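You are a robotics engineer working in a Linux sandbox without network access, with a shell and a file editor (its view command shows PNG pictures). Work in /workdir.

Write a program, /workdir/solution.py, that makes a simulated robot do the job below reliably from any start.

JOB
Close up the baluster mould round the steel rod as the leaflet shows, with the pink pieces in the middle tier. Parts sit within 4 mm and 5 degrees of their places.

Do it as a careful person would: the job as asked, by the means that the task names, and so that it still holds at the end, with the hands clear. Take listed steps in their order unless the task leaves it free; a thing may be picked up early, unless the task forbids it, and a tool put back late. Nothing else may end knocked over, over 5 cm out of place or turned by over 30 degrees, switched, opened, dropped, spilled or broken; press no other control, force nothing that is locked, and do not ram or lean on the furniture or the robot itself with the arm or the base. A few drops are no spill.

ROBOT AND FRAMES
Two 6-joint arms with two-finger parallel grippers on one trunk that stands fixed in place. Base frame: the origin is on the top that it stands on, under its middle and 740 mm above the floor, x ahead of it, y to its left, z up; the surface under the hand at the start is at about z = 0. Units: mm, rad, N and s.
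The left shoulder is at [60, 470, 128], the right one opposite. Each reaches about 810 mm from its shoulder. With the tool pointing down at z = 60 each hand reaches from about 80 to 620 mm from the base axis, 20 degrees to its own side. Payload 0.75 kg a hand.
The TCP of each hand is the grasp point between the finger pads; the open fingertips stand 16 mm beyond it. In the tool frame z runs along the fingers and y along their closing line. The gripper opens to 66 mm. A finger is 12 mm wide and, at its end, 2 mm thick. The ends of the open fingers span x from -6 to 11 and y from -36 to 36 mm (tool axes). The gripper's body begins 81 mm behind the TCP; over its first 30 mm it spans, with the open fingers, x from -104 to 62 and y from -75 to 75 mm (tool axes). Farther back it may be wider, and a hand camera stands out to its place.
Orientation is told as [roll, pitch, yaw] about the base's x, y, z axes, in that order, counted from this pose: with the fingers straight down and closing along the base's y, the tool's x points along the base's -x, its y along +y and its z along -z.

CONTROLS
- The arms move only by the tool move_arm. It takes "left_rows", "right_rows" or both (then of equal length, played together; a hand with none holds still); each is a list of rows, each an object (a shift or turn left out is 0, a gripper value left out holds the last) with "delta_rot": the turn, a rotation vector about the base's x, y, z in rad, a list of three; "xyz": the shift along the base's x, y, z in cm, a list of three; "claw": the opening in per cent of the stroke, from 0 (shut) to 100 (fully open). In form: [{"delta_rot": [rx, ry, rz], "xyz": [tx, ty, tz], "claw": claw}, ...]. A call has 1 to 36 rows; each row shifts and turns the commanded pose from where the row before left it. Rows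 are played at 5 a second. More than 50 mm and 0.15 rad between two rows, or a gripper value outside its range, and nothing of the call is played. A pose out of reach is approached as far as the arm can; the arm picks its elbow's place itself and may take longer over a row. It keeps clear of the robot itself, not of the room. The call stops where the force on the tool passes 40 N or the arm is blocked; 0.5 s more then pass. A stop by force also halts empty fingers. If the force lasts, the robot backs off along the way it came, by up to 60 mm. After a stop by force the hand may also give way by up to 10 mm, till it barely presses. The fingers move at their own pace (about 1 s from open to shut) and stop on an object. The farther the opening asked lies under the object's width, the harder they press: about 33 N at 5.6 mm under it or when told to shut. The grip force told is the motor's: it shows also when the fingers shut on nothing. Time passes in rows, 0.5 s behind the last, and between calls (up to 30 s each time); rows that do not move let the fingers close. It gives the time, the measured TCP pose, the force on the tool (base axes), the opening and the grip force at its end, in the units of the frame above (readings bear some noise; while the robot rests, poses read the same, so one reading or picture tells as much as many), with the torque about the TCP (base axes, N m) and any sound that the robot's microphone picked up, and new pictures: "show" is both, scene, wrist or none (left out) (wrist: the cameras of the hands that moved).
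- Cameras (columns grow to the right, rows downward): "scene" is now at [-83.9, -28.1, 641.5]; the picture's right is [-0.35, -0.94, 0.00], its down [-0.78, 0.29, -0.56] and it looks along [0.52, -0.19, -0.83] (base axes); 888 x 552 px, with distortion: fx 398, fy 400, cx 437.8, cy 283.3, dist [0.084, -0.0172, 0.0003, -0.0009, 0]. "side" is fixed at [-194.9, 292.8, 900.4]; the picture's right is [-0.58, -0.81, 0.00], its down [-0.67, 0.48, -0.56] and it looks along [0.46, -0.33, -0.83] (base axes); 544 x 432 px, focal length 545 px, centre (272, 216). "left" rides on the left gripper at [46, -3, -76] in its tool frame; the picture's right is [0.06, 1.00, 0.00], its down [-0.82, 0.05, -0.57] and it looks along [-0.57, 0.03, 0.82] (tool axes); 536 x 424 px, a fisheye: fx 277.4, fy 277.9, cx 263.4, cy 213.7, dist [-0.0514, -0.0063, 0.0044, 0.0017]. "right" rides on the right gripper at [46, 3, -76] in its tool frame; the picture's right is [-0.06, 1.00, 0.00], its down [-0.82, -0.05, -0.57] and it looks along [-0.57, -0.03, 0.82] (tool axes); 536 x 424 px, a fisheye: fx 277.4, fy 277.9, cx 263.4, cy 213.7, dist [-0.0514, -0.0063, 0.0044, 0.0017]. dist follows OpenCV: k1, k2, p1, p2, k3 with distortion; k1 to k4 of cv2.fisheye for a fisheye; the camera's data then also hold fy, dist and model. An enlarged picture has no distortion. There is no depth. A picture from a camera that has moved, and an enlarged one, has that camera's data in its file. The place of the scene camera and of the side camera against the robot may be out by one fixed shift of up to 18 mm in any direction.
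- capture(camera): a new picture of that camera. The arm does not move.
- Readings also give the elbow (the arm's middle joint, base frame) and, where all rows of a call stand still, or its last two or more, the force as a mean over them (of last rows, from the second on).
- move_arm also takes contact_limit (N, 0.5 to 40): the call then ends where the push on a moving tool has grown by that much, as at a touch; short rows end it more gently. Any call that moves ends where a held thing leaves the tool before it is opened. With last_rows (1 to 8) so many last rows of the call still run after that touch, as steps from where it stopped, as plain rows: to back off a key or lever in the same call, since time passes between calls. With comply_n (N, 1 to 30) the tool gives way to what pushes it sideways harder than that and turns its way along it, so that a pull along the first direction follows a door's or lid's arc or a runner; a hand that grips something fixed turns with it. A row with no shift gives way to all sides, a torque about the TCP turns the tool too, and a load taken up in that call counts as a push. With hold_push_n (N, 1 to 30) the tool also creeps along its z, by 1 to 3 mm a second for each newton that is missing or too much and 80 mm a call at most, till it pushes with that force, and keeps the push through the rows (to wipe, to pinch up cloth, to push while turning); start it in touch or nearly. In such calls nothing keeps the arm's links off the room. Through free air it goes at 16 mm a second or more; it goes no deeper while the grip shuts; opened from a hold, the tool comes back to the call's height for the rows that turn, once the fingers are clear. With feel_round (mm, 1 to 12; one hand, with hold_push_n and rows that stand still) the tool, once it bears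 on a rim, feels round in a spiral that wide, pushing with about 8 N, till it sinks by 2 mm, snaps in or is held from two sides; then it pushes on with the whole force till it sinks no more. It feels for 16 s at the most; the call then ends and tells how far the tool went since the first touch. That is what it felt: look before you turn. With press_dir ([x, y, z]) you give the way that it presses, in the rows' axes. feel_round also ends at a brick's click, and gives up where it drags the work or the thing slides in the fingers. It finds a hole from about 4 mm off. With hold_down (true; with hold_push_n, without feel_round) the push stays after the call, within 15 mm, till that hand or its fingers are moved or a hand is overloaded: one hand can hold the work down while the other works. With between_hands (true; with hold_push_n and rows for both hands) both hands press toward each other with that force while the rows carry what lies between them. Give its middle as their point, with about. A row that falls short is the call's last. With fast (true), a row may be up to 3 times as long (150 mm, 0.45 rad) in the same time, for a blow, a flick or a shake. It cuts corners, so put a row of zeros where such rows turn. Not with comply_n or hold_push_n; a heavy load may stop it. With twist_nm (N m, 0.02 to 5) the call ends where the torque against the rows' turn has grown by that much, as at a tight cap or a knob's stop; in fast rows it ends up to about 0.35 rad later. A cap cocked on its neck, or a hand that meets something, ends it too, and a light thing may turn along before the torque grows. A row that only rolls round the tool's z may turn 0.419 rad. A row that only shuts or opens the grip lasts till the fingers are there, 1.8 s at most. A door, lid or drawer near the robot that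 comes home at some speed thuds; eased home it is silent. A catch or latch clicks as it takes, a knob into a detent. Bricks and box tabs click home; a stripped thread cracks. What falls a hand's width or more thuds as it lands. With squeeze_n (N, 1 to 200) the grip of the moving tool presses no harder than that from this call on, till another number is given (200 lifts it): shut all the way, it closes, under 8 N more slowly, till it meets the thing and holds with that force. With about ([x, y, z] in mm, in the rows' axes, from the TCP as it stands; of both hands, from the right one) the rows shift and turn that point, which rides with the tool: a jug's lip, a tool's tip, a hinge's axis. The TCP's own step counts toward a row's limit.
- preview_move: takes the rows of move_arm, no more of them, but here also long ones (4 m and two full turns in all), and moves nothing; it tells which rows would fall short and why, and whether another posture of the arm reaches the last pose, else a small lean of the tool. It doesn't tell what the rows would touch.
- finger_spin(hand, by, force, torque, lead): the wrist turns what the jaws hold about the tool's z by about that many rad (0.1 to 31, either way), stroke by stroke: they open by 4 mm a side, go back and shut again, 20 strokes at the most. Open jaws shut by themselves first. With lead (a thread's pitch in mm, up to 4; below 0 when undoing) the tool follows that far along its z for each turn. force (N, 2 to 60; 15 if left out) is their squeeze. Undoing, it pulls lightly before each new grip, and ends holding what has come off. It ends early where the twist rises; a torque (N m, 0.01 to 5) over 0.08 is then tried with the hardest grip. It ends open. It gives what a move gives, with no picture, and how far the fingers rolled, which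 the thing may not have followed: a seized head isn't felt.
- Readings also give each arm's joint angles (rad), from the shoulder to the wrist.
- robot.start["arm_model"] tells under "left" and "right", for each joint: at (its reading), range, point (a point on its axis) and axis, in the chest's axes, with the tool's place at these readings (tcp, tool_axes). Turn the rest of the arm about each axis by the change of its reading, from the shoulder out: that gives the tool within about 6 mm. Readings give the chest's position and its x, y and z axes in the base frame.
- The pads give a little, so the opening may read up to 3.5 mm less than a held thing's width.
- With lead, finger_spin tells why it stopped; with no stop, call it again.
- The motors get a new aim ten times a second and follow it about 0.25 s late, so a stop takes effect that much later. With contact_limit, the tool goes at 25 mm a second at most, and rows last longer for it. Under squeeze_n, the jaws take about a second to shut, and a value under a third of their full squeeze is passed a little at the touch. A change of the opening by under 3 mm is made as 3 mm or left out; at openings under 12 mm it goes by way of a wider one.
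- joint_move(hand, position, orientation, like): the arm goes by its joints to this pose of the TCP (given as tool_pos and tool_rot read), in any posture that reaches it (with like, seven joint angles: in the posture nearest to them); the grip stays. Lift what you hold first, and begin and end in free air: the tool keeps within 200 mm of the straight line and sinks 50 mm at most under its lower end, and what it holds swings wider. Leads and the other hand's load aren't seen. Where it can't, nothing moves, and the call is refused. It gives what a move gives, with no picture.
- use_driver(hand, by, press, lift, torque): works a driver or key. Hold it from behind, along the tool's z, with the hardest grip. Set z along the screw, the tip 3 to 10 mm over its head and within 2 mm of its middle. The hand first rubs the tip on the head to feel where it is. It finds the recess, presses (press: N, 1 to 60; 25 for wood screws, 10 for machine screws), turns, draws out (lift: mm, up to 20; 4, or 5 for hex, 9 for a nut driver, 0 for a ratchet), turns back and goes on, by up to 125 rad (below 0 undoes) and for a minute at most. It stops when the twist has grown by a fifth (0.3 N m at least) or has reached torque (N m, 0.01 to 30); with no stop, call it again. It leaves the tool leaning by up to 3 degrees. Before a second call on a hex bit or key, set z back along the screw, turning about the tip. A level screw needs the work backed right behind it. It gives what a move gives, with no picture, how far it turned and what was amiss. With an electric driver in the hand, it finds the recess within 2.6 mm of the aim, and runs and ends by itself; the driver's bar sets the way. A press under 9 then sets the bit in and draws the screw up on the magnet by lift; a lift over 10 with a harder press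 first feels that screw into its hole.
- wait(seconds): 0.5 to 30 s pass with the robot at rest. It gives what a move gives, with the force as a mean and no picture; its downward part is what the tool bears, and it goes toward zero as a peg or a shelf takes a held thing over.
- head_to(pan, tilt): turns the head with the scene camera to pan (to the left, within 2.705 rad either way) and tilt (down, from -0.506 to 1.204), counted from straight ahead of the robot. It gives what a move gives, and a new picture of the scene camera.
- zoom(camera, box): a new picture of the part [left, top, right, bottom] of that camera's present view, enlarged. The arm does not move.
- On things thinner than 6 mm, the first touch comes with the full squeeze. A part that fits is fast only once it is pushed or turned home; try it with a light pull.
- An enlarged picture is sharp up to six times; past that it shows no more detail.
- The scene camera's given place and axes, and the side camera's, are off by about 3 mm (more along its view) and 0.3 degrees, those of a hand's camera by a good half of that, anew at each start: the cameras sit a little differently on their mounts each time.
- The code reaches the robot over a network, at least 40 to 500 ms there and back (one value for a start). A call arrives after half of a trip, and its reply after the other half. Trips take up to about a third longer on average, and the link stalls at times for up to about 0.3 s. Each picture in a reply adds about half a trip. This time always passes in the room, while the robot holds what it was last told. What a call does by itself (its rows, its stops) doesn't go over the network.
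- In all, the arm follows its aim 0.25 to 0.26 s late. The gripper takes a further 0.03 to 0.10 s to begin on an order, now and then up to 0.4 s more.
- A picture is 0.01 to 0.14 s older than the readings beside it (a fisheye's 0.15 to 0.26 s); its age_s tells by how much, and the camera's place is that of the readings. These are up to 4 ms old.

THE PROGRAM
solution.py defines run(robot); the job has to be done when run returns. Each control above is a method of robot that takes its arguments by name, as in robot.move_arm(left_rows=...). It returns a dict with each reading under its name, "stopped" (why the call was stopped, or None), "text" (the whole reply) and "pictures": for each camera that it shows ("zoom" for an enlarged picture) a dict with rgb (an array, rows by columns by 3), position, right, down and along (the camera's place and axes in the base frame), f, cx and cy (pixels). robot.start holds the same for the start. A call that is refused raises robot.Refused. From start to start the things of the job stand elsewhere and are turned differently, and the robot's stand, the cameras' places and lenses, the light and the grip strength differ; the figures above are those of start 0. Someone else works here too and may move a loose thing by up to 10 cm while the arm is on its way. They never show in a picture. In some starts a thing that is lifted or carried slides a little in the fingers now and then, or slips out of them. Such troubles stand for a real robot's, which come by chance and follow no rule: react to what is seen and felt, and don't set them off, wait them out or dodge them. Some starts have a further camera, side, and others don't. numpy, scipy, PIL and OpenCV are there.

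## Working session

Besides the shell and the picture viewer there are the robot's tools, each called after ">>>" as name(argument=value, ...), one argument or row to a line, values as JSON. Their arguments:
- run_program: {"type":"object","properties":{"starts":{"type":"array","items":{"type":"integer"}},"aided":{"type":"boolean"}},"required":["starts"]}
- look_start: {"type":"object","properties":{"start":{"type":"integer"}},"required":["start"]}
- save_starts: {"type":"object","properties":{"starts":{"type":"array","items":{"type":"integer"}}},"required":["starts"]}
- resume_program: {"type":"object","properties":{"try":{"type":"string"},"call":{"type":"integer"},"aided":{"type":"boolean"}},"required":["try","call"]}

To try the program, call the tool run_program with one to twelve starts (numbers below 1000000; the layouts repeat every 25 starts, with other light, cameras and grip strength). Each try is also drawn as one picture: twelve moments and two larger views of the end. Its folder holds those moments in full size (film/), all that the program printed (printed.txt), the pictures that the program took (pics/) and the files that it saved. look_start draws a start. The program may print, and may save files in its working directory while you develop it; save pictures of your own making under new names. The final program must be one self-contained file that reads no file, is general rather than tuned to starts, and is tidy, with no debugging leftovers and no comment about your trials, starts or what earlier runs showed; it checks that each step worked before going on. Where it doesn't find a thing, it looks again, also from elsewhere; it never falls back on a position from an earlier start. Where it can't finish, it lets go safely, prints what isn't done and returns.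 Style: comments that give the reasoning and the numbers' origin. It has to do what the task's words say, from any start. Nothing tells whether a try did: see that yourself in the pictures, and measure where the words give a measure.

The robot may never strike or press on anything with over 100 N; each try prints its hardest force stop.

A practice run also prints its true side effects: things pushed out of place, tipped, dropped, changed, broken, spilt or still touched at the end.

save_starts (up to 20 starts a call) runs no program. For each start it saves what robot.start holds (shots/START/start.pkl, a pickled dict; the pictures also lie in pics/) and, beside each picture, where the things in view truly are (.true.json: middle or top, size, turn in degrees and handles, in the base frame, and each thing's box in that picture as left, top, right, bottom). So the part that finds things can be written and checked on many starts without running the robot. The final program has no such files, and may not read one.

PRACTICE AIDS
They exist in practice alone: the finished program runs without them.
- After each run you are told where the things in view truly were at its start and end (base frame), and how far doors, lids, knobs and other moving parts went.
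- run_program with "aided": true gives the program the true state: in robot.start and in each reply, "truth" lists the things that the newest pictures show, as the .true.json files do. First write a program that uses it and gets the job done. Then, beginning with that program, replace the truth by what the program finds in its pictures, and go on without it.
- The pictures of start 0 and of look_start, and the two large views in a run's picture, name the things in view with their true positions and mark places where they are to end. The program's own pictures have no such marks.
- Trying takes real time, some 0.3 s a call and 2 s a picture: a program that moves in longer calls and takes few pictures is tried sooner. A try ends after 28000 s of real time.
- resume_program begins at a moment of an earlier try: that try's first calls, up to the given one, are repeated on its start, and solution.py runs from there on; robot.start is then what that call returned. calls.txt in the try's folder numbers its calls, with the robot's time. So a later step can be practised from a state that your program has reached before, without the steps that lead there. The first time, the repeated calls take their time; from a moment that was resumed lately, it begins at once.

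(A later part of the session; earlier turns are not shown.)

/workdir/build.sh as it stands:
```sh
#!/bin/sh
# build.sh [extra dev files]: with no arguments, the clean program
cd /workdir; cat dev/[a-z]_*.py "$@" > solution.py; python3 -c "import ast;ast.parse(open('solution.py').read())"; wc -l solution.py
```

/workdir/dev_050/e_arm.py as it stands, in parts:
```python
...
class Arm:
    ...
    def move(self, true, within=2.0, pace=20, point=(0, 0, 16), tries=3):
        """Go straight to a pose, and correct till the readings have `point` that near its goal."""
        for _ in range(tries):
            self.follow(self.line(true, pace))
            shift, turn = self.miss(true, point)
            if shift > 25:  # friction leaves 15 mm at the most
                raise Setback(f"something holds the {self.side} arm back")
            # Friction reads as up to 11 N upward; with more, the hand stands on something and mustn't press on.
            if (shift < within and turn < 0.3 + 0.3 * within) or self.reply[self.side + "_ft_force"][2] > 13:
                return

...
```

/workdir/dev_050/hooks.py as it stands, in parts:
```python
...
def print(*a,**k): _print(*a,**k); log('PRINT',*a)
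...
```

>>> resume_program(
  try="050_start237",
  call=92,
)

```text
start 237: the program ran to its end; ended at 162 s after 0 calls; force stops 0; side effects: none; picture: runs/052_start237/film.png
truly, at the start (base frame, mm): steel rod middle [519.0, 301.0, 101.0], turned -57.0 degrees; white mould piece middle [183.0, 202.0, 25.0], turned -80.0 degrees; white mould piece middle [388.0, 396.0, 25.0], turned 86.0 degrees; blue frame middle [237.0, -109.0, 8.0], turned 177.0 degrees; pink mould piece middle [162.0, 327.0, 25.0], turned -59.0 degrees; pink mould piece middle [415.0, 271.0, 25.0], turned 77.0 degrees; blue frame middle [125.0, -277.0, 8.0], turned 35.0 degrees; white mould piece middle [312.0, 234.0, 25.0], turned -106.0 degrees; white mould piece middle [305.0, 399.0, 25.0], turned 90.0 degrees; green top plate middle [423.0, -130.0, 10.0], turned 94.0 degrees; pouring spout middle [550.0, -304.0, 19.0], turned -155.0 degrees; rod holder middle [519.0, 301.0, 18.0], turned -57.0 degrees; leaflet middle [627.0, 14.0, 133.0], turned -86.0 degrees
truly, at the end (base frame, mm): steel rod middle [320.0, 50.0, 105.0], turned -105.0 degrees; white mould piece middle [155.0, 81.0, 25.0], turned -67.0 degrees; white mould piece middle [388.0, 396.0, 25.0], turned 86.0 degrees; blue frame middle [237.0, -109.0, 8.0], turned 177.0 degrees; pink mould piece middle [162.0, 327.0, 25.0], turned -59.0 degrees; pink mould piece middle [415.0, 271.0, 25.0], turned 77.0 degrees; blue frame middle [125.0, -277.0, 8.0], turned 35.0 degrees; white mould piece middle [312.0, 234.0, 25.0], turned -106.0 degrees; white mould piece middle [305.0, 399.0, 25.0], turned 90.0 degrees; green top plate middle [423.0, -130.0, 10.0], turned 94.0 degrees; pouring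 spout middle [550.0, -304.0, 19.0], turned -155.0 degrees; rod holder middle [518.0, 301.0, 18.0], turned -57.0 degrees; leaflet middle [627.0, 14.0, 133.0], turned -86.0 degrees
time_s: 162.4
left_tool_pos: [308.4, 469.9, 278.3]
left_tool_rot: [-0.01, -0.014, 0.005]
left_ft_force: [1.4, 0.2, 0.1]
left_torque: [0.0, 0.01, -0.01]
left_opening: 27.5
left_finger_force: 0.1
left_joint angles: [-0.009, -0.361, 0.0, 1.77, 0.01, 1.719, -0.002]
left_elbow: [10.0, 470.0, 430.0]
right_tool_pos: [189.4, 38.5, 104.3]
right_tool_rot: [0.1, 0.41, -1.253]
right_ft_force: [1.1, 6.0, 1.5]
right_torque: [-0.32, 0.12, 0.05]
right_opening: 0.0
right_finger_force: 25.6
right_joint angles: [1.264, 0.374, 0.0, 1.536, 0.204, 0.848, 2.431]
right_elbow: [110.1, -312.9, 386.1]
right joints allow a turn about the tool's z of: [0.524, -5.411]
chest position: [-0.2, -0.2, 128.2]
chest axes: [[1.0, 0.0, 0.0], [0.0, 1.0, 0.0], [0.0, 0.0, 1.0]]
head pan, tilt: [0.031, 1.014]
stopped in row 9 (right hand): the held thing left the tool; the commanded pose is now the measured one
```

```bash
cd /workdir && ./build.sh
```

```text
2054 solution.py
```

```bash
cd /workdir && python3 - <<'E'
exec(open('/workdir/dev/ed.txt').read())
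e=Ed('e_arm.py')
e.rep('''            if shift > 25:  # friction leaves 15 mm at the most
''','''            if shift > (35 if self.load else 25):  # friction leaves up to 15 mm, and a load at full reach 12 mm more
''')
E
awk 'length>120{print FILENAME": "FNR}' dev/[a-z]_*.py; ./build.sh; rm -rf dev_053; cp -r dev dev_053; cp solution.py dev_053/solution_clean.txt; diff dev_050/solution_clean.txt solution.py; python3 -c "import solution; print('imports ok')"
```

```text
2054 solution.py
304c304
<     """What the forearm hides: a bar along z, from the wrist to the elbow."""
---
>     """What the forearm hides: a bar along z from the wrist to the elbow, and the wrist motor's wide housing."""
310c310
<         return radius_of(P) < 36
---
>         return radius_of(P) < np.where(abs(P[..., 2] - 70) < 40, 80, 36)
934c934
<             if shift > 25:  # friction leaves 15 mm at the most
---
>             if shift > (35 if self.load else 25):  # friction leaves up to 15 mm, and a load at full reach 12 mm more
1009c1009
<         self.missed = False  # a hand's camera has looked for it there in vain
---
>         self.missed = False  # it wasn't made out when a hand came for it
1595c1595,1598
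<         return merit_of(fits), merit_of(fits[:2]), found, moves[-1] @ hand
---
>         own = merit_of(fits[:2])
>         if part.missed:  # yet it was there once the arm had gone, so the arm may hide it from the scene camera
>             own = max(own, merit_of(fits[:1]))
>         return merit_of(fits), own, found, moves[-1] @ hand
1634,1635c1637,1638
<         part.missed = merit < needed(part.shape, 0.58)
<         if part.missed:
---
>         if merit < needed(part.shape, 0.58):
>             part.missed = True
imports ok
```

>>> run_program(
  starts=[238,248,249,250,251,252,253,254,255,256,257,258],
)

```text
start 238: the program ran to its end; ended at 975 s after 557 calls; force stops 0; side effects: none; picture: runs/053_start238/film.png
truly, at the start (base frame, mm): steel rod middle [475.0, 164.0, 101.0], turned -113.0 degrees; white mould piece middle [111.0, 24.0, 25.0], turned -89.0 degrees; white mould piece middle [400.0, 286.0, 25.0], turned 88.0 degrees; blue frame middle [144.0, -242.0, 8.0], turned 9.0 degrees; pink mould piece middle [120.0, 280.0, 25.0], turned -106.0 degrees; pink mould piece middle [491.0, 31.0, 25.0], turned 74.0 degrees; blue frame middle [238.0, -452.0, 8.0], turned 71.0 degrees; white mould piece middle [257.0, 118.0, 25.0], turned -65.0 degrees; white mould piece middle [315.0, 307.0, 25.0], turned 117.0 degrees; green top plate middle [447.0, -213.0, 10.0], turned 62.0 degrees; pouring spout middle [492.0, -417.0, 19.0], turned -175.0 degrees; rod holder middle [475.0, 164.0, 18.0], turned -113.0 degrees; leaflet middle [654.0, -73.0, 133.0], turned -89.0 degrees
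truly, at the end (base frame, mm): steel rod middle [320.0, -50.0, 105.0], turned -122.0 degrees; white mould piece middle [342.0, -50.0, 155.0], turned -90.0 degrees; white mould piece middle [298.0, -50.0, 155.0], turned 90.0 degrees; blue frame middle [319.0, -49.0, 80.0], turned -91.0 degrees; pink mould piece middle [341.0, -50.0, 105.0], turned -90.0 degrees; pink mould piece middle [297.0, -50.0, 105.0], turned 90.0 degrees; blue frame middle [319.0, -50.0, 130.0], turned -90.0 degrees; white mould piece middle [341.0, -50.0, 55.0], turned -90.0 degrees; white mould piece middle [298.0, -49.0, 55.0], turned 90.0 degrees; green top plate middle [320.0, -50.0, 182.0], turned 90.0 degrees; pouring spout middle [320.0, -50.0, 201.0], turned -172.0 degrees; rod holder middle [475.0, 164.0, 18.0], turned -113.0 degrees
the mould is closed

start 248: the program ran to its end; ended at 893 s after 527 calls; force stops 0; side effects: none; picture: runs/053_start248/film.png
truly, at the start (base frame, mm): steel rod middle [489.0, 169.0, 101.0], turned -89.0 degrees; white mould piece middle [140.0, 60.0, 25.0], turned -74.0 degrees; white mould piece middle [388.0, 202.0, 25.0], turned 91.0 degrees; blue frame middle [86.0, -245.0, 8.0], turned 68.0 degrees; pink mould piece middle [172.0, 196.0, 25.0], turned -75.0 degrees; pink mould piece middle [417.0, 74.0, 25.0], turned 90.0 degrees; blue frame middle [251.0, -497.0, 8.0], turned 112.0 degrees; white mould piece middle [277.0, 104.0, 25.0], turned -91.0 degrees; white mould piece middle [313.0, 254.0, 25.0], turned 108.0 degrees; green top plate middle [500.0, -329.0, 10.0], turned -9.0 degrees; pouring spout middle [410.0, -462.0, 19.0], turned -173.0 degrees; rod holder middle [489.0, 169.0, 18.0], turned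 -89.0 degrees; leaflet middle [656.0, -15.0, 133.0], turned -95.0 degrees
truly, at the end (base frame, mm): steel rod middle [320.0, -100.0, 105.0], turned -107.0 degrees; white mould piece middle [342.0, -100.0, 55.0], turned -90.0 degrees; white mould piece middle [297.0, -101.0, 155.0], turned 90.0 degrees; blue frame middle [320.0, -101.0, 80.0], turned 91.0 degrees; pink mould piece middle [341.0, -101.0, 105.0], turned -89.0 degrees; pink mould piece middle [298.0, -102.0, 105.0], turned 91.0 degrees; blue frame middle [319.0, -101.0, 130.0], turned 91.0 degrees; white mould piece middle [341.0, -101.0, 155.0], turned -90.0 degrees; white mould piece middle [298.0, -101.0, 55.0], turned 90.0 degrees; green top plate middle [319.0, -100.0, 182.0], turned -90.0 degrees; pouring spout middle [319.0, -100.0, 201.0], turned -174.0 degrees; rod holder middle [490.0, 169.0, 18.0], turned -89.0 degrees
the mould is closed

start 249: the program ran to its end; ended at 841 s after 490 calls; force stops 0; side effects: none; picture: runs/053_start249/film.png
truly, at the start (base frame, mm): steel rod middle [506.0, 184.0, 101.0], turned -82.0 degrees; white mould piece middle [133.0, -9.0, 25.0], turned -105.0 degrees; white mould piece middle [408.0, 248.0, 25.0], turned 79.0 degrees; blue frame middle [109.0, -198.0, 8.0], turned 112.0 degrees; pink mould piece middle [160.0, 144.0, 25.0], turned -72.0 degrees; pink mould piece middle [410.0, 103.0, 25.0], turned 105.0 degrees; blue frame middle [310.0, -544.0, 8.0], turned -116.0 degrees; white mould piece middle [302.0, 66.0, 25.0], turned -103.0 degrees; white mould piece middle [294.0, 213.0, 25.0], turned 91.0 degrees; green top plate middle [520.0, -457.0, 10.0], turned 89.0 degrees; pouring spout middle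 [412.0, -277.0, 19.0], turned -92.0 degrees; rod holder middle [506.0, 184.0, 18.0], turned -82.0 degrees; leaflet middle [589.0, -92.0, 133.0], turned -98.0 degrees
truly, at the end (base frame, mm): steel rod middle [320.0, -100.0, 105.0], turned -107.0 degrees; white mould piece middle [342.0, -100.0, 155.0], turned -90.0 degrees; white mould piece middle [298.0, -100.0, 155.0], turned 90.0 degrees; blue frame middle [320.0, -101.0, 130.0], turned 90.0 degrees; pink mould piece middle [343.0, -101.0, 105.0], turned -90.0 degrees; pink mould piece middle [299.0, -101.0, 105.0], turned 90.0 degrees; blue frame middle [321.0, -100.0, 80.0], turned -90.0 degrees; white mould piece middle [343.0, -100.0, 55.0], turned -90.0 degrees; white mould piece middle [299.0, -100.0, 55.0], turned 90.0 degrees; green top plate middle [319.0, -100.0, 182.0], turned 90.0 degrees; pouring spout middle [319.0, -101.0, 201.0], turned -35.0 degrees; rod holder middle [507.0, 184.0, 18.0], turned -82.0 degrees
setback: the frame isn't where it should be
the mould is closed

start 250: the program ran to its end; ended at 1525 s after 766 calls; force stops 0; side effects: none; picture: runs/053_start250/film.png
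truly, at the start (base frame, mm): steel rod middle [453.0, 177.0, 101.0], turned -101.0 degrees; white mould piece middle [126.0, -16.0, 25.0], turned -124.0 degrees; white mould piece middle [362.0, 252.0, 25.0], turned 79.0 degrees; blue frame middle [97.0, -261.0, 8.0], turned -132.0 degrees; pink mould piece middle [173.0, 273.0, 25.0], turned -91.0 degrees; pink mould piece middle [339.0, 100.0, 25.0], turned 127.0 degrees; blue frame middle [213.0, -545.0, 8.0], turned -95.0 degrees; white mould piece middle [227.0, 89.0, 25.0], turned -92.0 degrees; white mould piece middle [268.0, 248.0, 25.0], turned 95.0 degrees; green top plate middle [391.0, -278.0, 10.0], turned 15.0 degrees; pouring spout middle [346.0, -411.0, 19.0], turned 145.0 degrees; rod holder middle [453.0, 177.0, 18.0], turned -101.0 degrees; leaflet middle [615.0, -54.0, 133.0], turned -88.0 degrees
truly, at the end (base frame, mm): steel rod middle [270.0, -100.0, 105.0], turned -122.0 degrees; white mould piece middle [292.0, -100.0, 55.0], turned -89.0 degrees; white mould piece middle [248.0, -100.0, 55.0], turned 91.0 degrees; blue frame middle [271.0, -102.0, 130.0], turned 91.0 degrees; pink mould piece middle [293.0, -101.0, 105.0], turned -89.0 degrees; pink mould piece middle [249.0, -101.0, 105.0], turned 91.0 degrees; blue frame middle [270.0, -100.0, 80.0], turned -89.0 degrees; white mould piece middle [249.0, -102.0, 155.0], turned 91.0 degrees; white mould piece middle [293.0, -101.0, 155.0], turned -89.0 degrees; green top plate middle [270.0, -102.0, 182.0], turned 91.0 degrees; pouring spout middle [271.0, -102.0, 201.0], turned 148.0 degrees; rod holder middle [451.0, 178.0, 18.0], turned -101.0 degrees; drying plaster roundel middle [630.0, 450.0, 13.0], turned -90.0 degrees
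setback: the white half isn't where it should be
setback: it left the fingers
setback: the white half isn't where it should be
setback: the white half isn't where it should be
setback: the fingers shut to 0.0 mm on the white half
setback: the white half isn't where it should be
setback: the white half isn't where it should be
setback: the white half isn't where it should be
setback: it left the fingers
the mould is closed

start 251: the program ran to its end; ended at 1112 s after 563 calls; force stops 0; side effects: none; picture: runs/053_start251/film.png
truly, at the start (base frame, mm): steel rod middle [531.0, 145.0, 101.0], turned -71.0 degrees; white mould piece middle [168.0, 84.0, 25.0], turned -98.0 degrees; white mould piece middle [422.0, 208.0, 25.0], turned 91.0 degrees; blue frame middle [96.0, -181.0, 8.0], turned 99.0 degrees; pink mould piece middle [255.0, 258.0, 25.0], turned -73.0 degrees; pink mould piece middle [372.0, 75.0, 25.0], turned 127.0 degrees; blue frame middle [320.0, -508.0, 8.0], turned 53.0 degrees; white mould piece middle [245.0, 80.0, 25.0], turned -87.0 degrees; white mould piece middle [341.0, 251.0, 25.0], turned 94.0 degrees; green top plate middle [469.0, -285.0, 10.0], turned -94.0 degrees; pouring spout middle [554.0, -529.0, 19.0], turned -34.0 degrees; rod holder middle [531.0, 145.0, 18.0], turned -71.0 degrees; leaflet middle [647.0, -154.0, 133.0], turned -88.0 degrees
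truly, at the end (base frame, mm): steel rod middle [320.0, -100.0, 105.0], turned -105.0 degrees; white mould piece middle [342.0, -100.0, 155.0], turned -90.0 degrees; white mould piece middle [299.0, -101.0, 55.0], turned 90.0 degrees; blue frame middle [320.0, -100.0, 130.0], turned 90.0 degrees; pink mould piece middle [298.0, -101.0, 105.0], turned 90.0 degrees; pink mould piece middle [343.0, -100.0, 105.0], turned -89.0 degrees; blue frame middle [320.0, -101.0, 80.0], turned 91.0 degrees; white mould piece middle [343.0, -101.0, 55.0], turned -90.0 degrees; white mould piece middle [298.0, -100.0, 155.0], turned 90.0 degrees; green top plate middle [319.0, -100.0, 182.0], turned -90.0 degrees; pouring spout middle [320.0, -100.0, 201.0], turned 55.0 degrees
setback: the pink half isn't where it should be
the mould is closed

start 252: the program ran to its end; ended at 873 s after 508 calls; force stops 0; side effects: none; picture: runs/053_start252/film.png
truly, at the start (base frame, mm): steel rod middle [497.0, 216.0, 101.0], turned -53.0 degrees; white mould piece middle [135.0, 11.0, 25.0], turned -101.0 degrees; white mould piece middle [393.0, 199.0, 25.0], turned 95.0 degrees; blue frame middle [123.0, -159.0, 8.0], turned -65.0 degrees; pink mould piece middle [175.0, 170.0, 25.0], turned -121.0 degrees; pink mould piece middle [511.0, -27.0, 25.0], turned 83.0 degrees; blue frame middle [313.0, -425.0, 8.0], turned -143.0 degrees; white mould piece middle [272.0, 84.0, 25.0], turned -82.0 degrees; white mould piece middle [303.0, 260.0, 25.0], turned 95.0 degrees; green top plate middle [477.0, -232.0, 10.0], turned -97.0 degrees; pouring spout middle [602.0, -394.0, 19.0], turned -37.0 degrees; rod holder middle [497.0, 216.0, 18.0], turned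 -53.0 degrees; leaflet middle [660.0, -123.0, 133.0], turned -88.0 degrees
truly, at the end (base frame, mm): steel rod middle [320.0, -100.0, 105.0], turned -59.0 degrees; white mould piece middle [343.0, -100.0, 55.0], turned -90.0 degrees; white mould piece middle [299.0, -100.0, 55.0], turned 90.0 degrees; blue frame middle [321.0, -100.0, 80.0], turned -90.0 degrees; pink mould piece middle [344.0, -101.0, 105.0], turned -90.0 degrees; pink mould piece middle [300.0, -101.0, 105.0], turned 90.0 degrees; blue frame middle [321.0, -100.0, 130.0], turned 90.0 degrees; white mould piece middle [342.0, -101.0, 155.0], turned -90.0 degrees; white mould piece middle [298.0, -101.0, 155.0], turned 90.0 degrees; green top plate middle [319.0, -101.0, 182.0], turned -90.0 degrees; pouring spout middle [319.0, -101.0, 201.0], turned 23.0 degrees; rod holder middle [495.0, 216.0, 18.0], turned -53.0 degrees
the mould is closed

start 253: the program ran to its end; ended at 829 s after 495 calls; force stops 0; side effects: none; picture: runs/053_start253/film.png
truly, at the start (base frame, mm): steel rod middle [508.0, 132.0, 101.0], turned -99.0 degrees; white mould piece middle [107.0, -35.0, 25.0], turned -117.0 degrees; white mould piece middle [404.0, 202.0, 25.0], turned 60.0 degrees; blue frame middle [128.0, -229.0, 8.0], turned -121.0 degrees; pink mould piece middle [113.0, 227.0, 25.0], turned -108.0 degrees; pink mould piece middle [352.0, 63.0, 25.0], turned 78.0 degrees; blue frame middle [372.0, -465.0, 8.0], turned -66.0 degrees; white mould piece middle [190.0, 89.0, 25.0], turned -105.0 degrees; white mould piece middle [309.0, 245.0, 25.0], turned 83.0 degrees; green top plate middle [459.0, -196.0, 10.0], turned -103.0 degrees; pouring spout middle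 [612.0, -467.0, 19.0], turned -38.0 degrees; rod holder middle [508.0, 132.0, 18.0], turned -99.0 degrees; leaflet middle [664.0, -127.0, 133.0], turned -87.0 degrees
truly, at the end (base frame, mm): steel rod middle [320.0, -100.0, 105.0], turned -120.0 degrees; white mould piece middle [342.0, -100.0, 55.0], turned -89.0 degrees; white mould piece middle [298.0, -100.0, 55.0], turned 91.0 degrees; blue frame middle [320.0, -102.0, 130.0], turned -89.0 degrees; pink mould piece middle [343.0, -101.0, 105.0], turned -89.0 degrees; pink mould piece middle [299.0, -101.0, 105.0], turned 91.0 degrees; blue frame middle [321.0, -100.0, 80.0], turned -89.0 degrees; white mould piece middle [342.0, -102.0, 155.0], turned -89.0 degrees; white mould piece middle [298.0, -102.0, 155.0], turned 91.0 degrees; green top plate middle [320.0, -102.0, 182.0], turned -89.0 degrees; pouring spout middle [319.0, -101.0, 201.0], turned 51.0 degrees
the mould is closed

start 254: the program ran to its end; ended at 2903 s after 1891 calls; force stops 0; side effects: none; picture: runs/053_start254/film.png
truly, at the start (base frame, mm): steel rod middle [482.0, 307.0, 101.0], turned -88.0 degrees; white mould piece middle [157.0, 144.0, 25.0], turned -93.0 degrees; white mould piece middle [413.0, 364.0, 25.0], turned 89.0 degrees; blue frame middle [275.0, -183.0, 8.0], turned -15.0 degrees; pink mould piece middle [234.0, 323.0, 25.0], turned -101.0 degrees; pink mould piece middle [467.0, 159.0, 25.0], turned 101.0 degrees; blue frame middle [249.0, -396.0, 8.0], turned -161.0 degrees; white mould piece middle [289.0, 187.0, 25.0], turned -78.0 degrees; white mould piece middle [322.0, 360.0, 25.0], turned 79.0 degrees; green top plate middle [466.0, -203.0, 10.0], turned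 -93.0 degrees; pouring spout middle [473.0, -2.0, 19.0], turned -168.0 degrees; rod holder middle [482.0, 307.0, 18.0], turned -88.0 degrees; leaflet middle [646.0, 63.0, 133.0], turned -93.0 degrees
truly, at the end (base frame, mm): steel rod middle [320.0, 0.0, 105.0], turned -105.0 degrees; white mould piece middle [338.0, -2.0, 155.0], turned -90.0 degrees; white mould piece middle [297.0, 0.0, 55.0], turned 90.0 degrees; blue frame middle [318.0, 0.0, 80.0], turned -90.0 degrees; pink mould piece middle [339.0, -1.0, 105.0], turned -90.0 degrees; pink mould piece middle [295.0, -1.0, 105.0], turned 90.0 degrees; blue frame middle [316.0, -2.0, 130.0], turned 90.0 degrees; white mould piece middle [341.0, 0.0, 55.0], turned -90.0 degrees; white mould piece middle [294.0, -1.0, 155.0], turned 90.0 degrees; green top plate middle [471.0, -212.0, 10.0], turned 110.0 degrees; pouring spout middle [317.0, -1.0, 183.0], turned 154.0 degrees; rod holder middle [483.0, 307.0, 18.0], turned -88.0 degrees
setback: the spout isn't where it should be
setback: no arm can take the near half of tier 3
setback: the frame isn't where it should be
setback: the far half of tier 2 isn't found
setback: no arm can take the rod
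setback: no arm can take the rod
setback: no arm can take the rod
setback: no arm can take the rod
not done: rod, far half of tier 1, near half of tier 1, lower frame, far half of tier 2, near half of tier 2, upper frame, far half of tier 3, near half of tier 3, top plate, spout

start 255: the program ran to its end; ended at 889 s after 529 calls; force stops 0; side effects: none; picture: runs/053_start255/film.png
truly, at the start (base frame, mm): steel rod middle [501.0, 258.0, 101.0], turned -68.0 degrees; white mould piece middle [166.0, 153.0, 25.0], turned -102.0 degrees; white mould piece middle [398.0, 342.0, 25.0], turned 78.0 degrees; blue frame middle [488.0, -39.0, 8.0], turned 89.0 degrees; pink mould piece middle [173.0, 301.0, 25.0], turned -101.0 degrees; pink mould piece middle [449.0, 145.0, 25.0], turned 89.0 degrees; blue frame middle [260.0, -379.0, 8.0], turned -90.0 degrees; white mould piece middle [322.0, 202.0, 25.0], turned -88.0 degrees; white mould piece middle [316.0, 376.0, 25.0], turned 100.0 degrees; green top plate middle [447.0, -276.0, 10.0], turned -31.0 degrees; pouring spout middle [428.0, -415.0, 19.0], turned -145.0 degrees; rod holder middle [501.0, 258.0, 18.0], turned -68.0 degrees; leaflet middle [662.0, 49.0, 133.0], turned -89.0 degrees
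truly, at the end (base frame, mm): steel rod middle [320.0, 0.0, 105.0], turned -102.0 degrees; white mould piece middle [340.0, 1.0, 155.0], turned -90.0 degrees; white mould piece middle [297.0, 0.0, 55.0], turned 90.0 degrees; blue frame middle [319.0, 0.0, 80.0], turned 91.0 degrees; pink mould piece middle [297.0, 0.0, 105.0], turned 91.0 degrees; pink mould piece middle [341.0, 1.0, 105.0], turned -89.0 degrees; blue frame middle [318.0, 1.0, 130.0], turned -89.0 degrees; white mould piece middle [341.0, 1.0, 55.0], turned -90.0 degrees; white mould piece middle [296.0, 1.0, 155.0], turned 90.0 degrees; green top plate middle [318.0, 0.0, 182.0], turned -90.0 degrees; pouring spout middle [319.0, -1.0, 201.0], turned 160.0 degrees; rod holder middle [498.0, 260.0, 18.0], turned -69.0 degrees
setback: the frame isn't where it should be
setback: it left the fingers
the mould is closed

start 256: the program ran to its end; ended at 971 s after 568 calls; force stops 0; side effects: none; picture: runs/053_start256/film.png
truly, at the start (base frame, mm): steel rod middle [504.0, 141.0, 101.0], turned -100.0 degrees; white mould piece middle [186.0, -25.0, 25.0], turned -86.0 degrees; white mould piece middle [398.0, 254.0, 25.0], turned 113.0 degrees; blue frame middle [97.0, -212.0, 8.0], turned -66.0 degrees; pink mould piece middle [116.0, 159.0, 25.0], turned -107.0 degrees; pink mould piece middle [509.0, 15.0, 25.0], turned 99.0 degrees; blue frame middle [246.0, -441.0, 8.0], turned -175.0 degrees; white mould piece middle [259.0, 103.0, 25.0], turned -117.0 degrees; white mould piece middle [316.0, 254.0, 25.0], turned 87.0 degrees; green top plate middle [436.0, -271.0, 10.0], turned -175.0 degrees; pouring spout middle [362.0, -555.0, 19.0], turned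 155.0 degrees; rod holder middle [504.0, 141.0, 18.0], turned -100.0 degrees; leaflet middle [663.0, -11.0, 133.0], turned -90.0 degrees
truly, at the end (base frame, mm): steel rod middle [320.0, -100.0, 105.0], turned -126.0 degrees; white mould piece middle [342.0, -100.0, 55.0], turned -90.0 degrees; white mould piece middle [299.0, -101.0, 155.0], turned 91.0 degrees; blue frame middle [320.0, -101.0, 130.0], turned -89.0 degrees; pink mould piece middle [342.0, -100.0, 105.0], turned -89.0 degrees; pink mould piece middle [298.0, -101.0, 105.0], turned 91.0 degrees; blue frame middle [319.0, -100.0, 80.0], turned 90.0 degrees; white mould piece middle [342.0, -101.0, 155.0], turned -89.0 degrees; white mould piece middle [298.0, -101.0, 55.0], turned 90.0 degrees; green top plate middle [320.0, -101.0, 182.0], turned 91.0 degrees; pouring spout middle [320.0, -101.0, 201.0], turned 156.0 degrees
the mould is closed

start 257: the program ran to its end; ended at 776 s after 493 calls; force stops 0; side effects: none; picture: runs/053_start257/film.png
truly, at the start (base frame, mm): steel rod middle [515.0, 188.0, 101.0], turned -113.0 degrees; white mould piece middle [186.0, 6.0, 25.0], turned -97.0 degrees; white mould piece middle [419.0, 203.0, 25.0], turned 95.0 degrees; blue frame middle [93.0, -231.0, 8.0], turned -70.0 degrees; pink mould piece middle [113.0, 232.0, 25.0], turned -77.0 degrees; pink mould piece middle [391.0, 74.0, 25.0], turned 97.0 degrees; blue frame middle [257.0, -457.0, 8.0], turned 121.0 degrees; white mould piece middle [307.0, 94.0, 25.0], turned -66.0 degrees; white mould piece middle [310.0, 242.0, 25.0], turned 91.0 degrees; green top plate middle [550.0, -457.0, 10.0], turned 179.0 degrees; pouring spout middle [397.0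, -595.0, 19.0], turned 123.0 degrees; rod holder middle [515.0, 188.0, 18.0], turned -113.0 degrees; leaflet middle [623.0, -91.0, 133.0], turned -95.0 degrees
truly, at the end (base frame, mm): steel rod middle [320.0, -100.0, 105.0], turned -120.0 degrees; white mould piece middle [342.0, -100.0, 55.0], turned -90.0 degrees; white mould piece middle [299.0, -100.0, 55.0], turned 90.0 degrees; blue frame middle [320.0, -101.0, 130.0], turned -89.0 degrees; pink mould piece middle [342.0, -101.0, 105.0], turned -90.0 degrees; pink mould piece middle [298.0, -101.0, 105.0], turned 90.0 degrees; blue frame middle [320.0, -100.0, 80.0], turned 90.0 degrees; white mould piece middle [341.0, -100.0, 155.0], turned -89.0 degrees; white mould piece middle [297.0, -101.0, 155.0], turned 91.0 degrees; green top plate middle [319.0, -101.0, 182.0], turned -89.0 degrees; pouring spout middle [319.0, -101.0, 201.0], turned 155.0 degrees; rod holder middle [515.0, 188.0, 18.0], turned -113.0 degrees
the mould is closed

start 258: the program ran to its end; ended at 1089 s after 507 calls; force stops 0; side effects: none; picture: runs/053_start258/film.png
truly, at the start (base frame, mm): steel rod middle [471.0, 232.0, 101.0], turned -84.0 degrees; white mould piece middle [204.0, 191.0, 25.0], turned -113.0 degrees; white mould piece middle [408.0, 412.0, 25.0], turned 84.0 degrees; blue frame middle [134.0, -58.0, 8.0], turned -85.0 degrees; pink mould piece middle [230.0, 382.0, 25.0], turned -93.0 degrees; pink mould piece middle [442.0, 122.0, 25.0], turned 111.0 degrees; blue frame middle [196.0, -329.0, 8.0], turned 49.0 degrees; white mould piece middle [306.0, 241.0, 25.0], turned -82.0 degrees; white mould piece middle [315.0, 426.0, 25.0], turned 79.0 degrees;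 green top plate middle [492.0, -169.0, 10.0], turned -101.0 degrees; pouring spout middle [454.0, -388.0, 19.0], turned -28.0 degrees; rod holder middle [471.0, 232.0, 18.0], turned -84.0 degrees; leaflet middle [656.0, 157.0, 133.0], turned -91.0 degrees
truly, at the end (base frame, mm): steel rod middle [320.0, 50.0, 105.0], turned -120.0 degrees; white mould piece middle [343.0, 49.0, 155.0], turned -90.0 degrees; white mould piece middle [299.0, 49.0, 55.0], turned 90.0 degrees; blue frame middle [321.0, 50.0, 80.0], turned -90.0 degrees; pink mould piece middle [343.0, 50.0, 105.0], turned -89.0 degrees; pink mould piece middle [299.0, 49.0, 105.0], turned 91.0 degrees; blue frame middle [321.0, 49.0, 130.0], turned -89.0 degrees; white mould piece middle [343.0, 49.0, 55.0], turned -90.0 degrees; white mould piece middle [299.0, 49.0, 155.0], turned 90.0 degrees; green top plate middle [321.0, 49.0, 182.0], turned -90.0 degrees; pouring spout middle [321.0, 49.0, 201.0], turned -85.0 degrees; rod holder middle [473.0, 231.0, 18.0], turned -84.0 degrees
setback: the white half isn't where it should be
the mould is closed
```

```bash
cd /workdir; grep "capture\|head_to" runs/053_start254/calls.txt | tr '\n' ';' | cut -c1-1500; echo; ls runs/053_start254/pics | grep png | awk -F_ '$1>=470 && $1<=720' | tr '\n' ' ' | sed 's/.png//g; s/_zoom/z/g'; ls runs/053_start254/film
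```

```text
3 8.7 s capture;5 12.4 s capture;539 1155.1 s capture;542 1159.8 s head_to;543 1162.2 s head_to;544 1164.2 s head_to;545 1166.0 s head_to;562 1207.6 s capture;614 1266.0 s head_to;664 1320.8 s head_to;714 1379.1 s head_to;763 1435.5 s head_to;785 1502.3 s capture;836 1559.1 s head_to;886 1613.3 s head_to;937 1670.4 s head_to;988 1727.3 s head_to;1004 1764.2 s capture;1057 1821.9 s head_to;1109 1876.9 s head_to;1161 1935.1 s head_to;1214 1993.3 s head_to;1224 2025.0 s capture;1232 2057.2 s capture;1285 2115.1 s head_to;1336 2169.2 s head_to;1389 2229.1 s head_to;1442 2287.3 s head_to;1454 2345.3 s capture;1506 2402.2 s head_to;1557 2457.6 s head_to;1610 2518.5 s head_to;1662 2577.5 s head_to;1674 2638.1 s capture;1726 2696.5 s head_to;1778 2753.8 s head_to;1830 2813.2 s head_to;1883 2871.9 s head_to;

470_left 471z 473_left 474z 477_left 478z 480_left 481z 486_left 487z 491_left 492z 496_left 497z 501_left 502z 503z 504z 510_right 511z 513_right 514z 517_right 518z 521_right 522z 524_right 525z 529_right 530z 534_right 535z 539_right 540z 541z 546_left 547z 550_left 551z 554_left 555z 560_left 561z 568_left 569z 571_left 572z 576_left 577z 581_left 583z 587_left 588z 590z 591z 592z 593z 594z 595_scene 596z 597z 598_scene 599_scene 600_scene 601_scene 603_left 604z 607_right 608z 610z 611z 612z 613z 614z 615z 616z 617z 618_scene 619z 620z 621z 622z 623z 624z 625z 626z 627z 628z 629z 630z 631z 632z 633z 634z 635z 636z 637z 638z 639z 640z 641z 642z 643z 644z 645z 646z 647z 648z 649z 650z 651z 652z 653z 654z 655z 656z 657z 658z 659z 660z 661z 662z 663z 664z 665z 666z 667z 668z 669z 670_scene 671z 672z 673z 674z 675z 676z 677z 678z 679z 680z 681z 682z 683z 684z 685z 686z 687z 688z 689z 690z 691z 692z 693z 694z 695z 696z 697z 698z 699z 700z 701z 702z 703z 704z 705z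 706z 707z 708z 709z 710z 711z 712z 713z 714z 715z 716z 717z 718z 719z 720_scene 00_0s.png
01_100s.png
02_339s.png
03_733s.png
04_1131s.png
05_1321s.png
06_1764s.png
07_1993s.png
08_2169s.png
09_2402s.png
10_2696s.png
11_2903s.png
```

View /workdir/runs/053_start254/film.png

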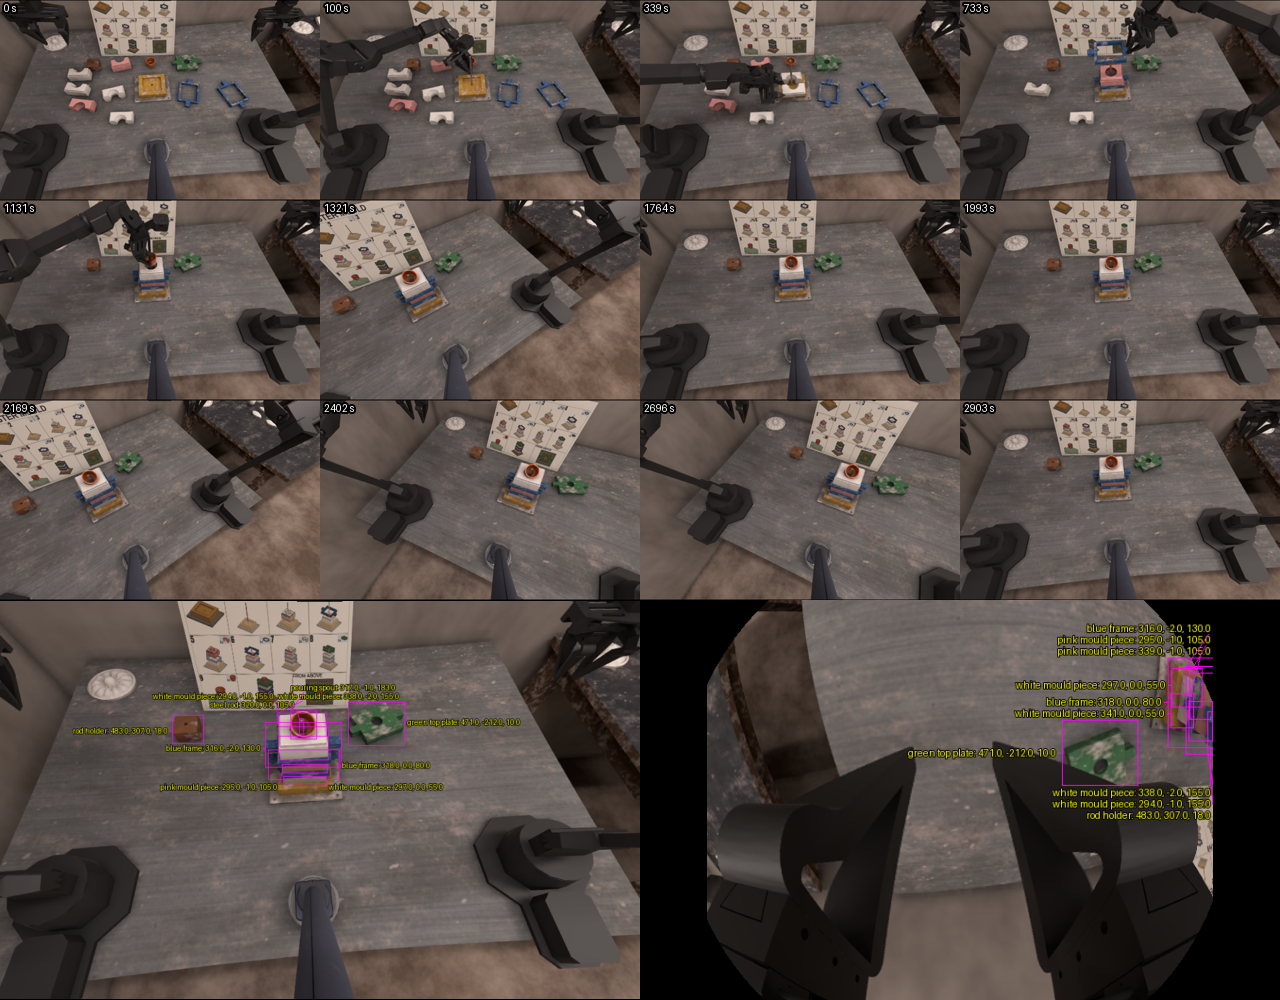

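```bash
cd /workdir; ls runs | tail -15; cat runs/053_start254/printed.txt; sed -n 440,545p runs/053_start254/calls.txt | cut -c1-200
```

```text
050_start247
051_start237
052_start237
053_start238
053_start248
053_start249
053_start250
053_start251
053_start252
053_start253
053_start254
053_start255
053_start256
053_start257
053_start258
setback: the spout isn't where it should be
setback: no arm can take the near half of tier 3
setback: the frame isn't where it should be
setback: the far half of tier 2 isn't found
setback: no arm can take the rod
setback: no arm can take the rod
setback: no arm can take the rod
setback: no arm can take the rod
not done: rod, far half of tier 1, near half of tier 1, lower frame, far half of tier 2, near half of tier 2, upper frame, far half of tier 3, near half of tier 3, top plate, spout
440 924.0 s zoom
441 929.8 s move_arm
442 935.0 s move_arm
443 940.4 s move_arm
444 941.5 s move_arm
445 942.2 s zoom
446 944.1 s move_arm
447 945.7 s move_arm
448 949.0 s move_arm
449 950.2 s move_arm
450 950.9 s zoom
451 951.8 s zoom
452 952.5 s zoom
453 953.5 s preview_move
454 957.6 s preview_move
455 964.1 s move_arm
456 969.4 s move_arm
457 970.5 s move_arm
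458 971.2 s zoom
459 974.8 s move_arm
460 976.0 s move_arm
461 976.6 s zoom
462 979.3 s move_arm
463 981.1 s move_arm
464 982.3 s move_arm
465 983.0 s zoom
466 985.1 s move_arm
467 987.9 s move_arm
468 989.0 s move_arm
469 989.7 s zoom
470 1000.4 s move_arm
471 1001.5 s move_arm
472 1002.2 s zoom
473 1006.0 s move_arm
474 1008.4 s move_arm
475 1010.2 s move_arm
476 1011.4 s move_arm
477 1012.0 s zoom
478 1019.0 s move_arm
479 1024.2 s move_arm
480 1025.4 s move_arm
481 1026.0 s zoom
482 1029.4 s move_arm
483 1031.0 s move_arm
484 1034.4 s move_arm
485 1035.6 s move_arm
486 1036.2 s zoom
487 1037.1 s zoom
488 1039.1 s preview_move
489 1041.7 s preview_move
490 1048.0 s move_arm
491 1055.6 s move_arm
492 1056.8 s move_arm
493 1057.5 s zoom
494 1061.5 s move_arm
495 1063.3 s move_arm
496 1064.5 s move_arm
497 1065.2 s zoom
498 1067.2 s move_arm
499 1069.0 s move_arm
500 1070.2 s move_arm
501 1071.0 s zoom
502 1073.7 s move_arm
503 1075.5 s move_arm
504 1077.3 s move_arm
505 1078.4 s move_arm
506 1079.1 s zoom
507 1081.3 s move_arm
508 1083.0 s move_arm
509 1084.8 s move_arm
510 1087.1 s move_arm
511 1089.9 s move_arm
512 1091.9 s move_arm
513 1093.0 s move_arm
514 1093.7 s zoom
515 1100.9 s move_arm
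516 1102.1 s move_arm
517 1102.7 s zoom
518 1106.3 s move_arm
519 1108.1 s move_arm
520 1110.3 s move_arm
521 1111.5 s move_arm
522 1112.2 s zoom
523 1119.2 s move_arm
524 1124.3 s move_arm
525 1129.6 s move_arm
526 1130.8 s move_arm
527 1131.5 s zoom
528 1134.7 s move_arm
529 1136.2 s move_arm
530 1139.7 s move_arm
531 1140.9 s move_arm
532 1141.6 s zoom
533 1150.6 s move_arm
534 1151.0 s zoom
535 1151.8 s zoom
536 1152.5 s zoom
537 1153.3 s zoom
538 1154.0 s zoom
539 1155.1 s capture
540 1156.1 s zoom
541 1157.4 s zoom
542 1159.8 s head_to
543 1162.2 s head_to
544 1164.2 s head_to
545 1166.0 s head_to
```

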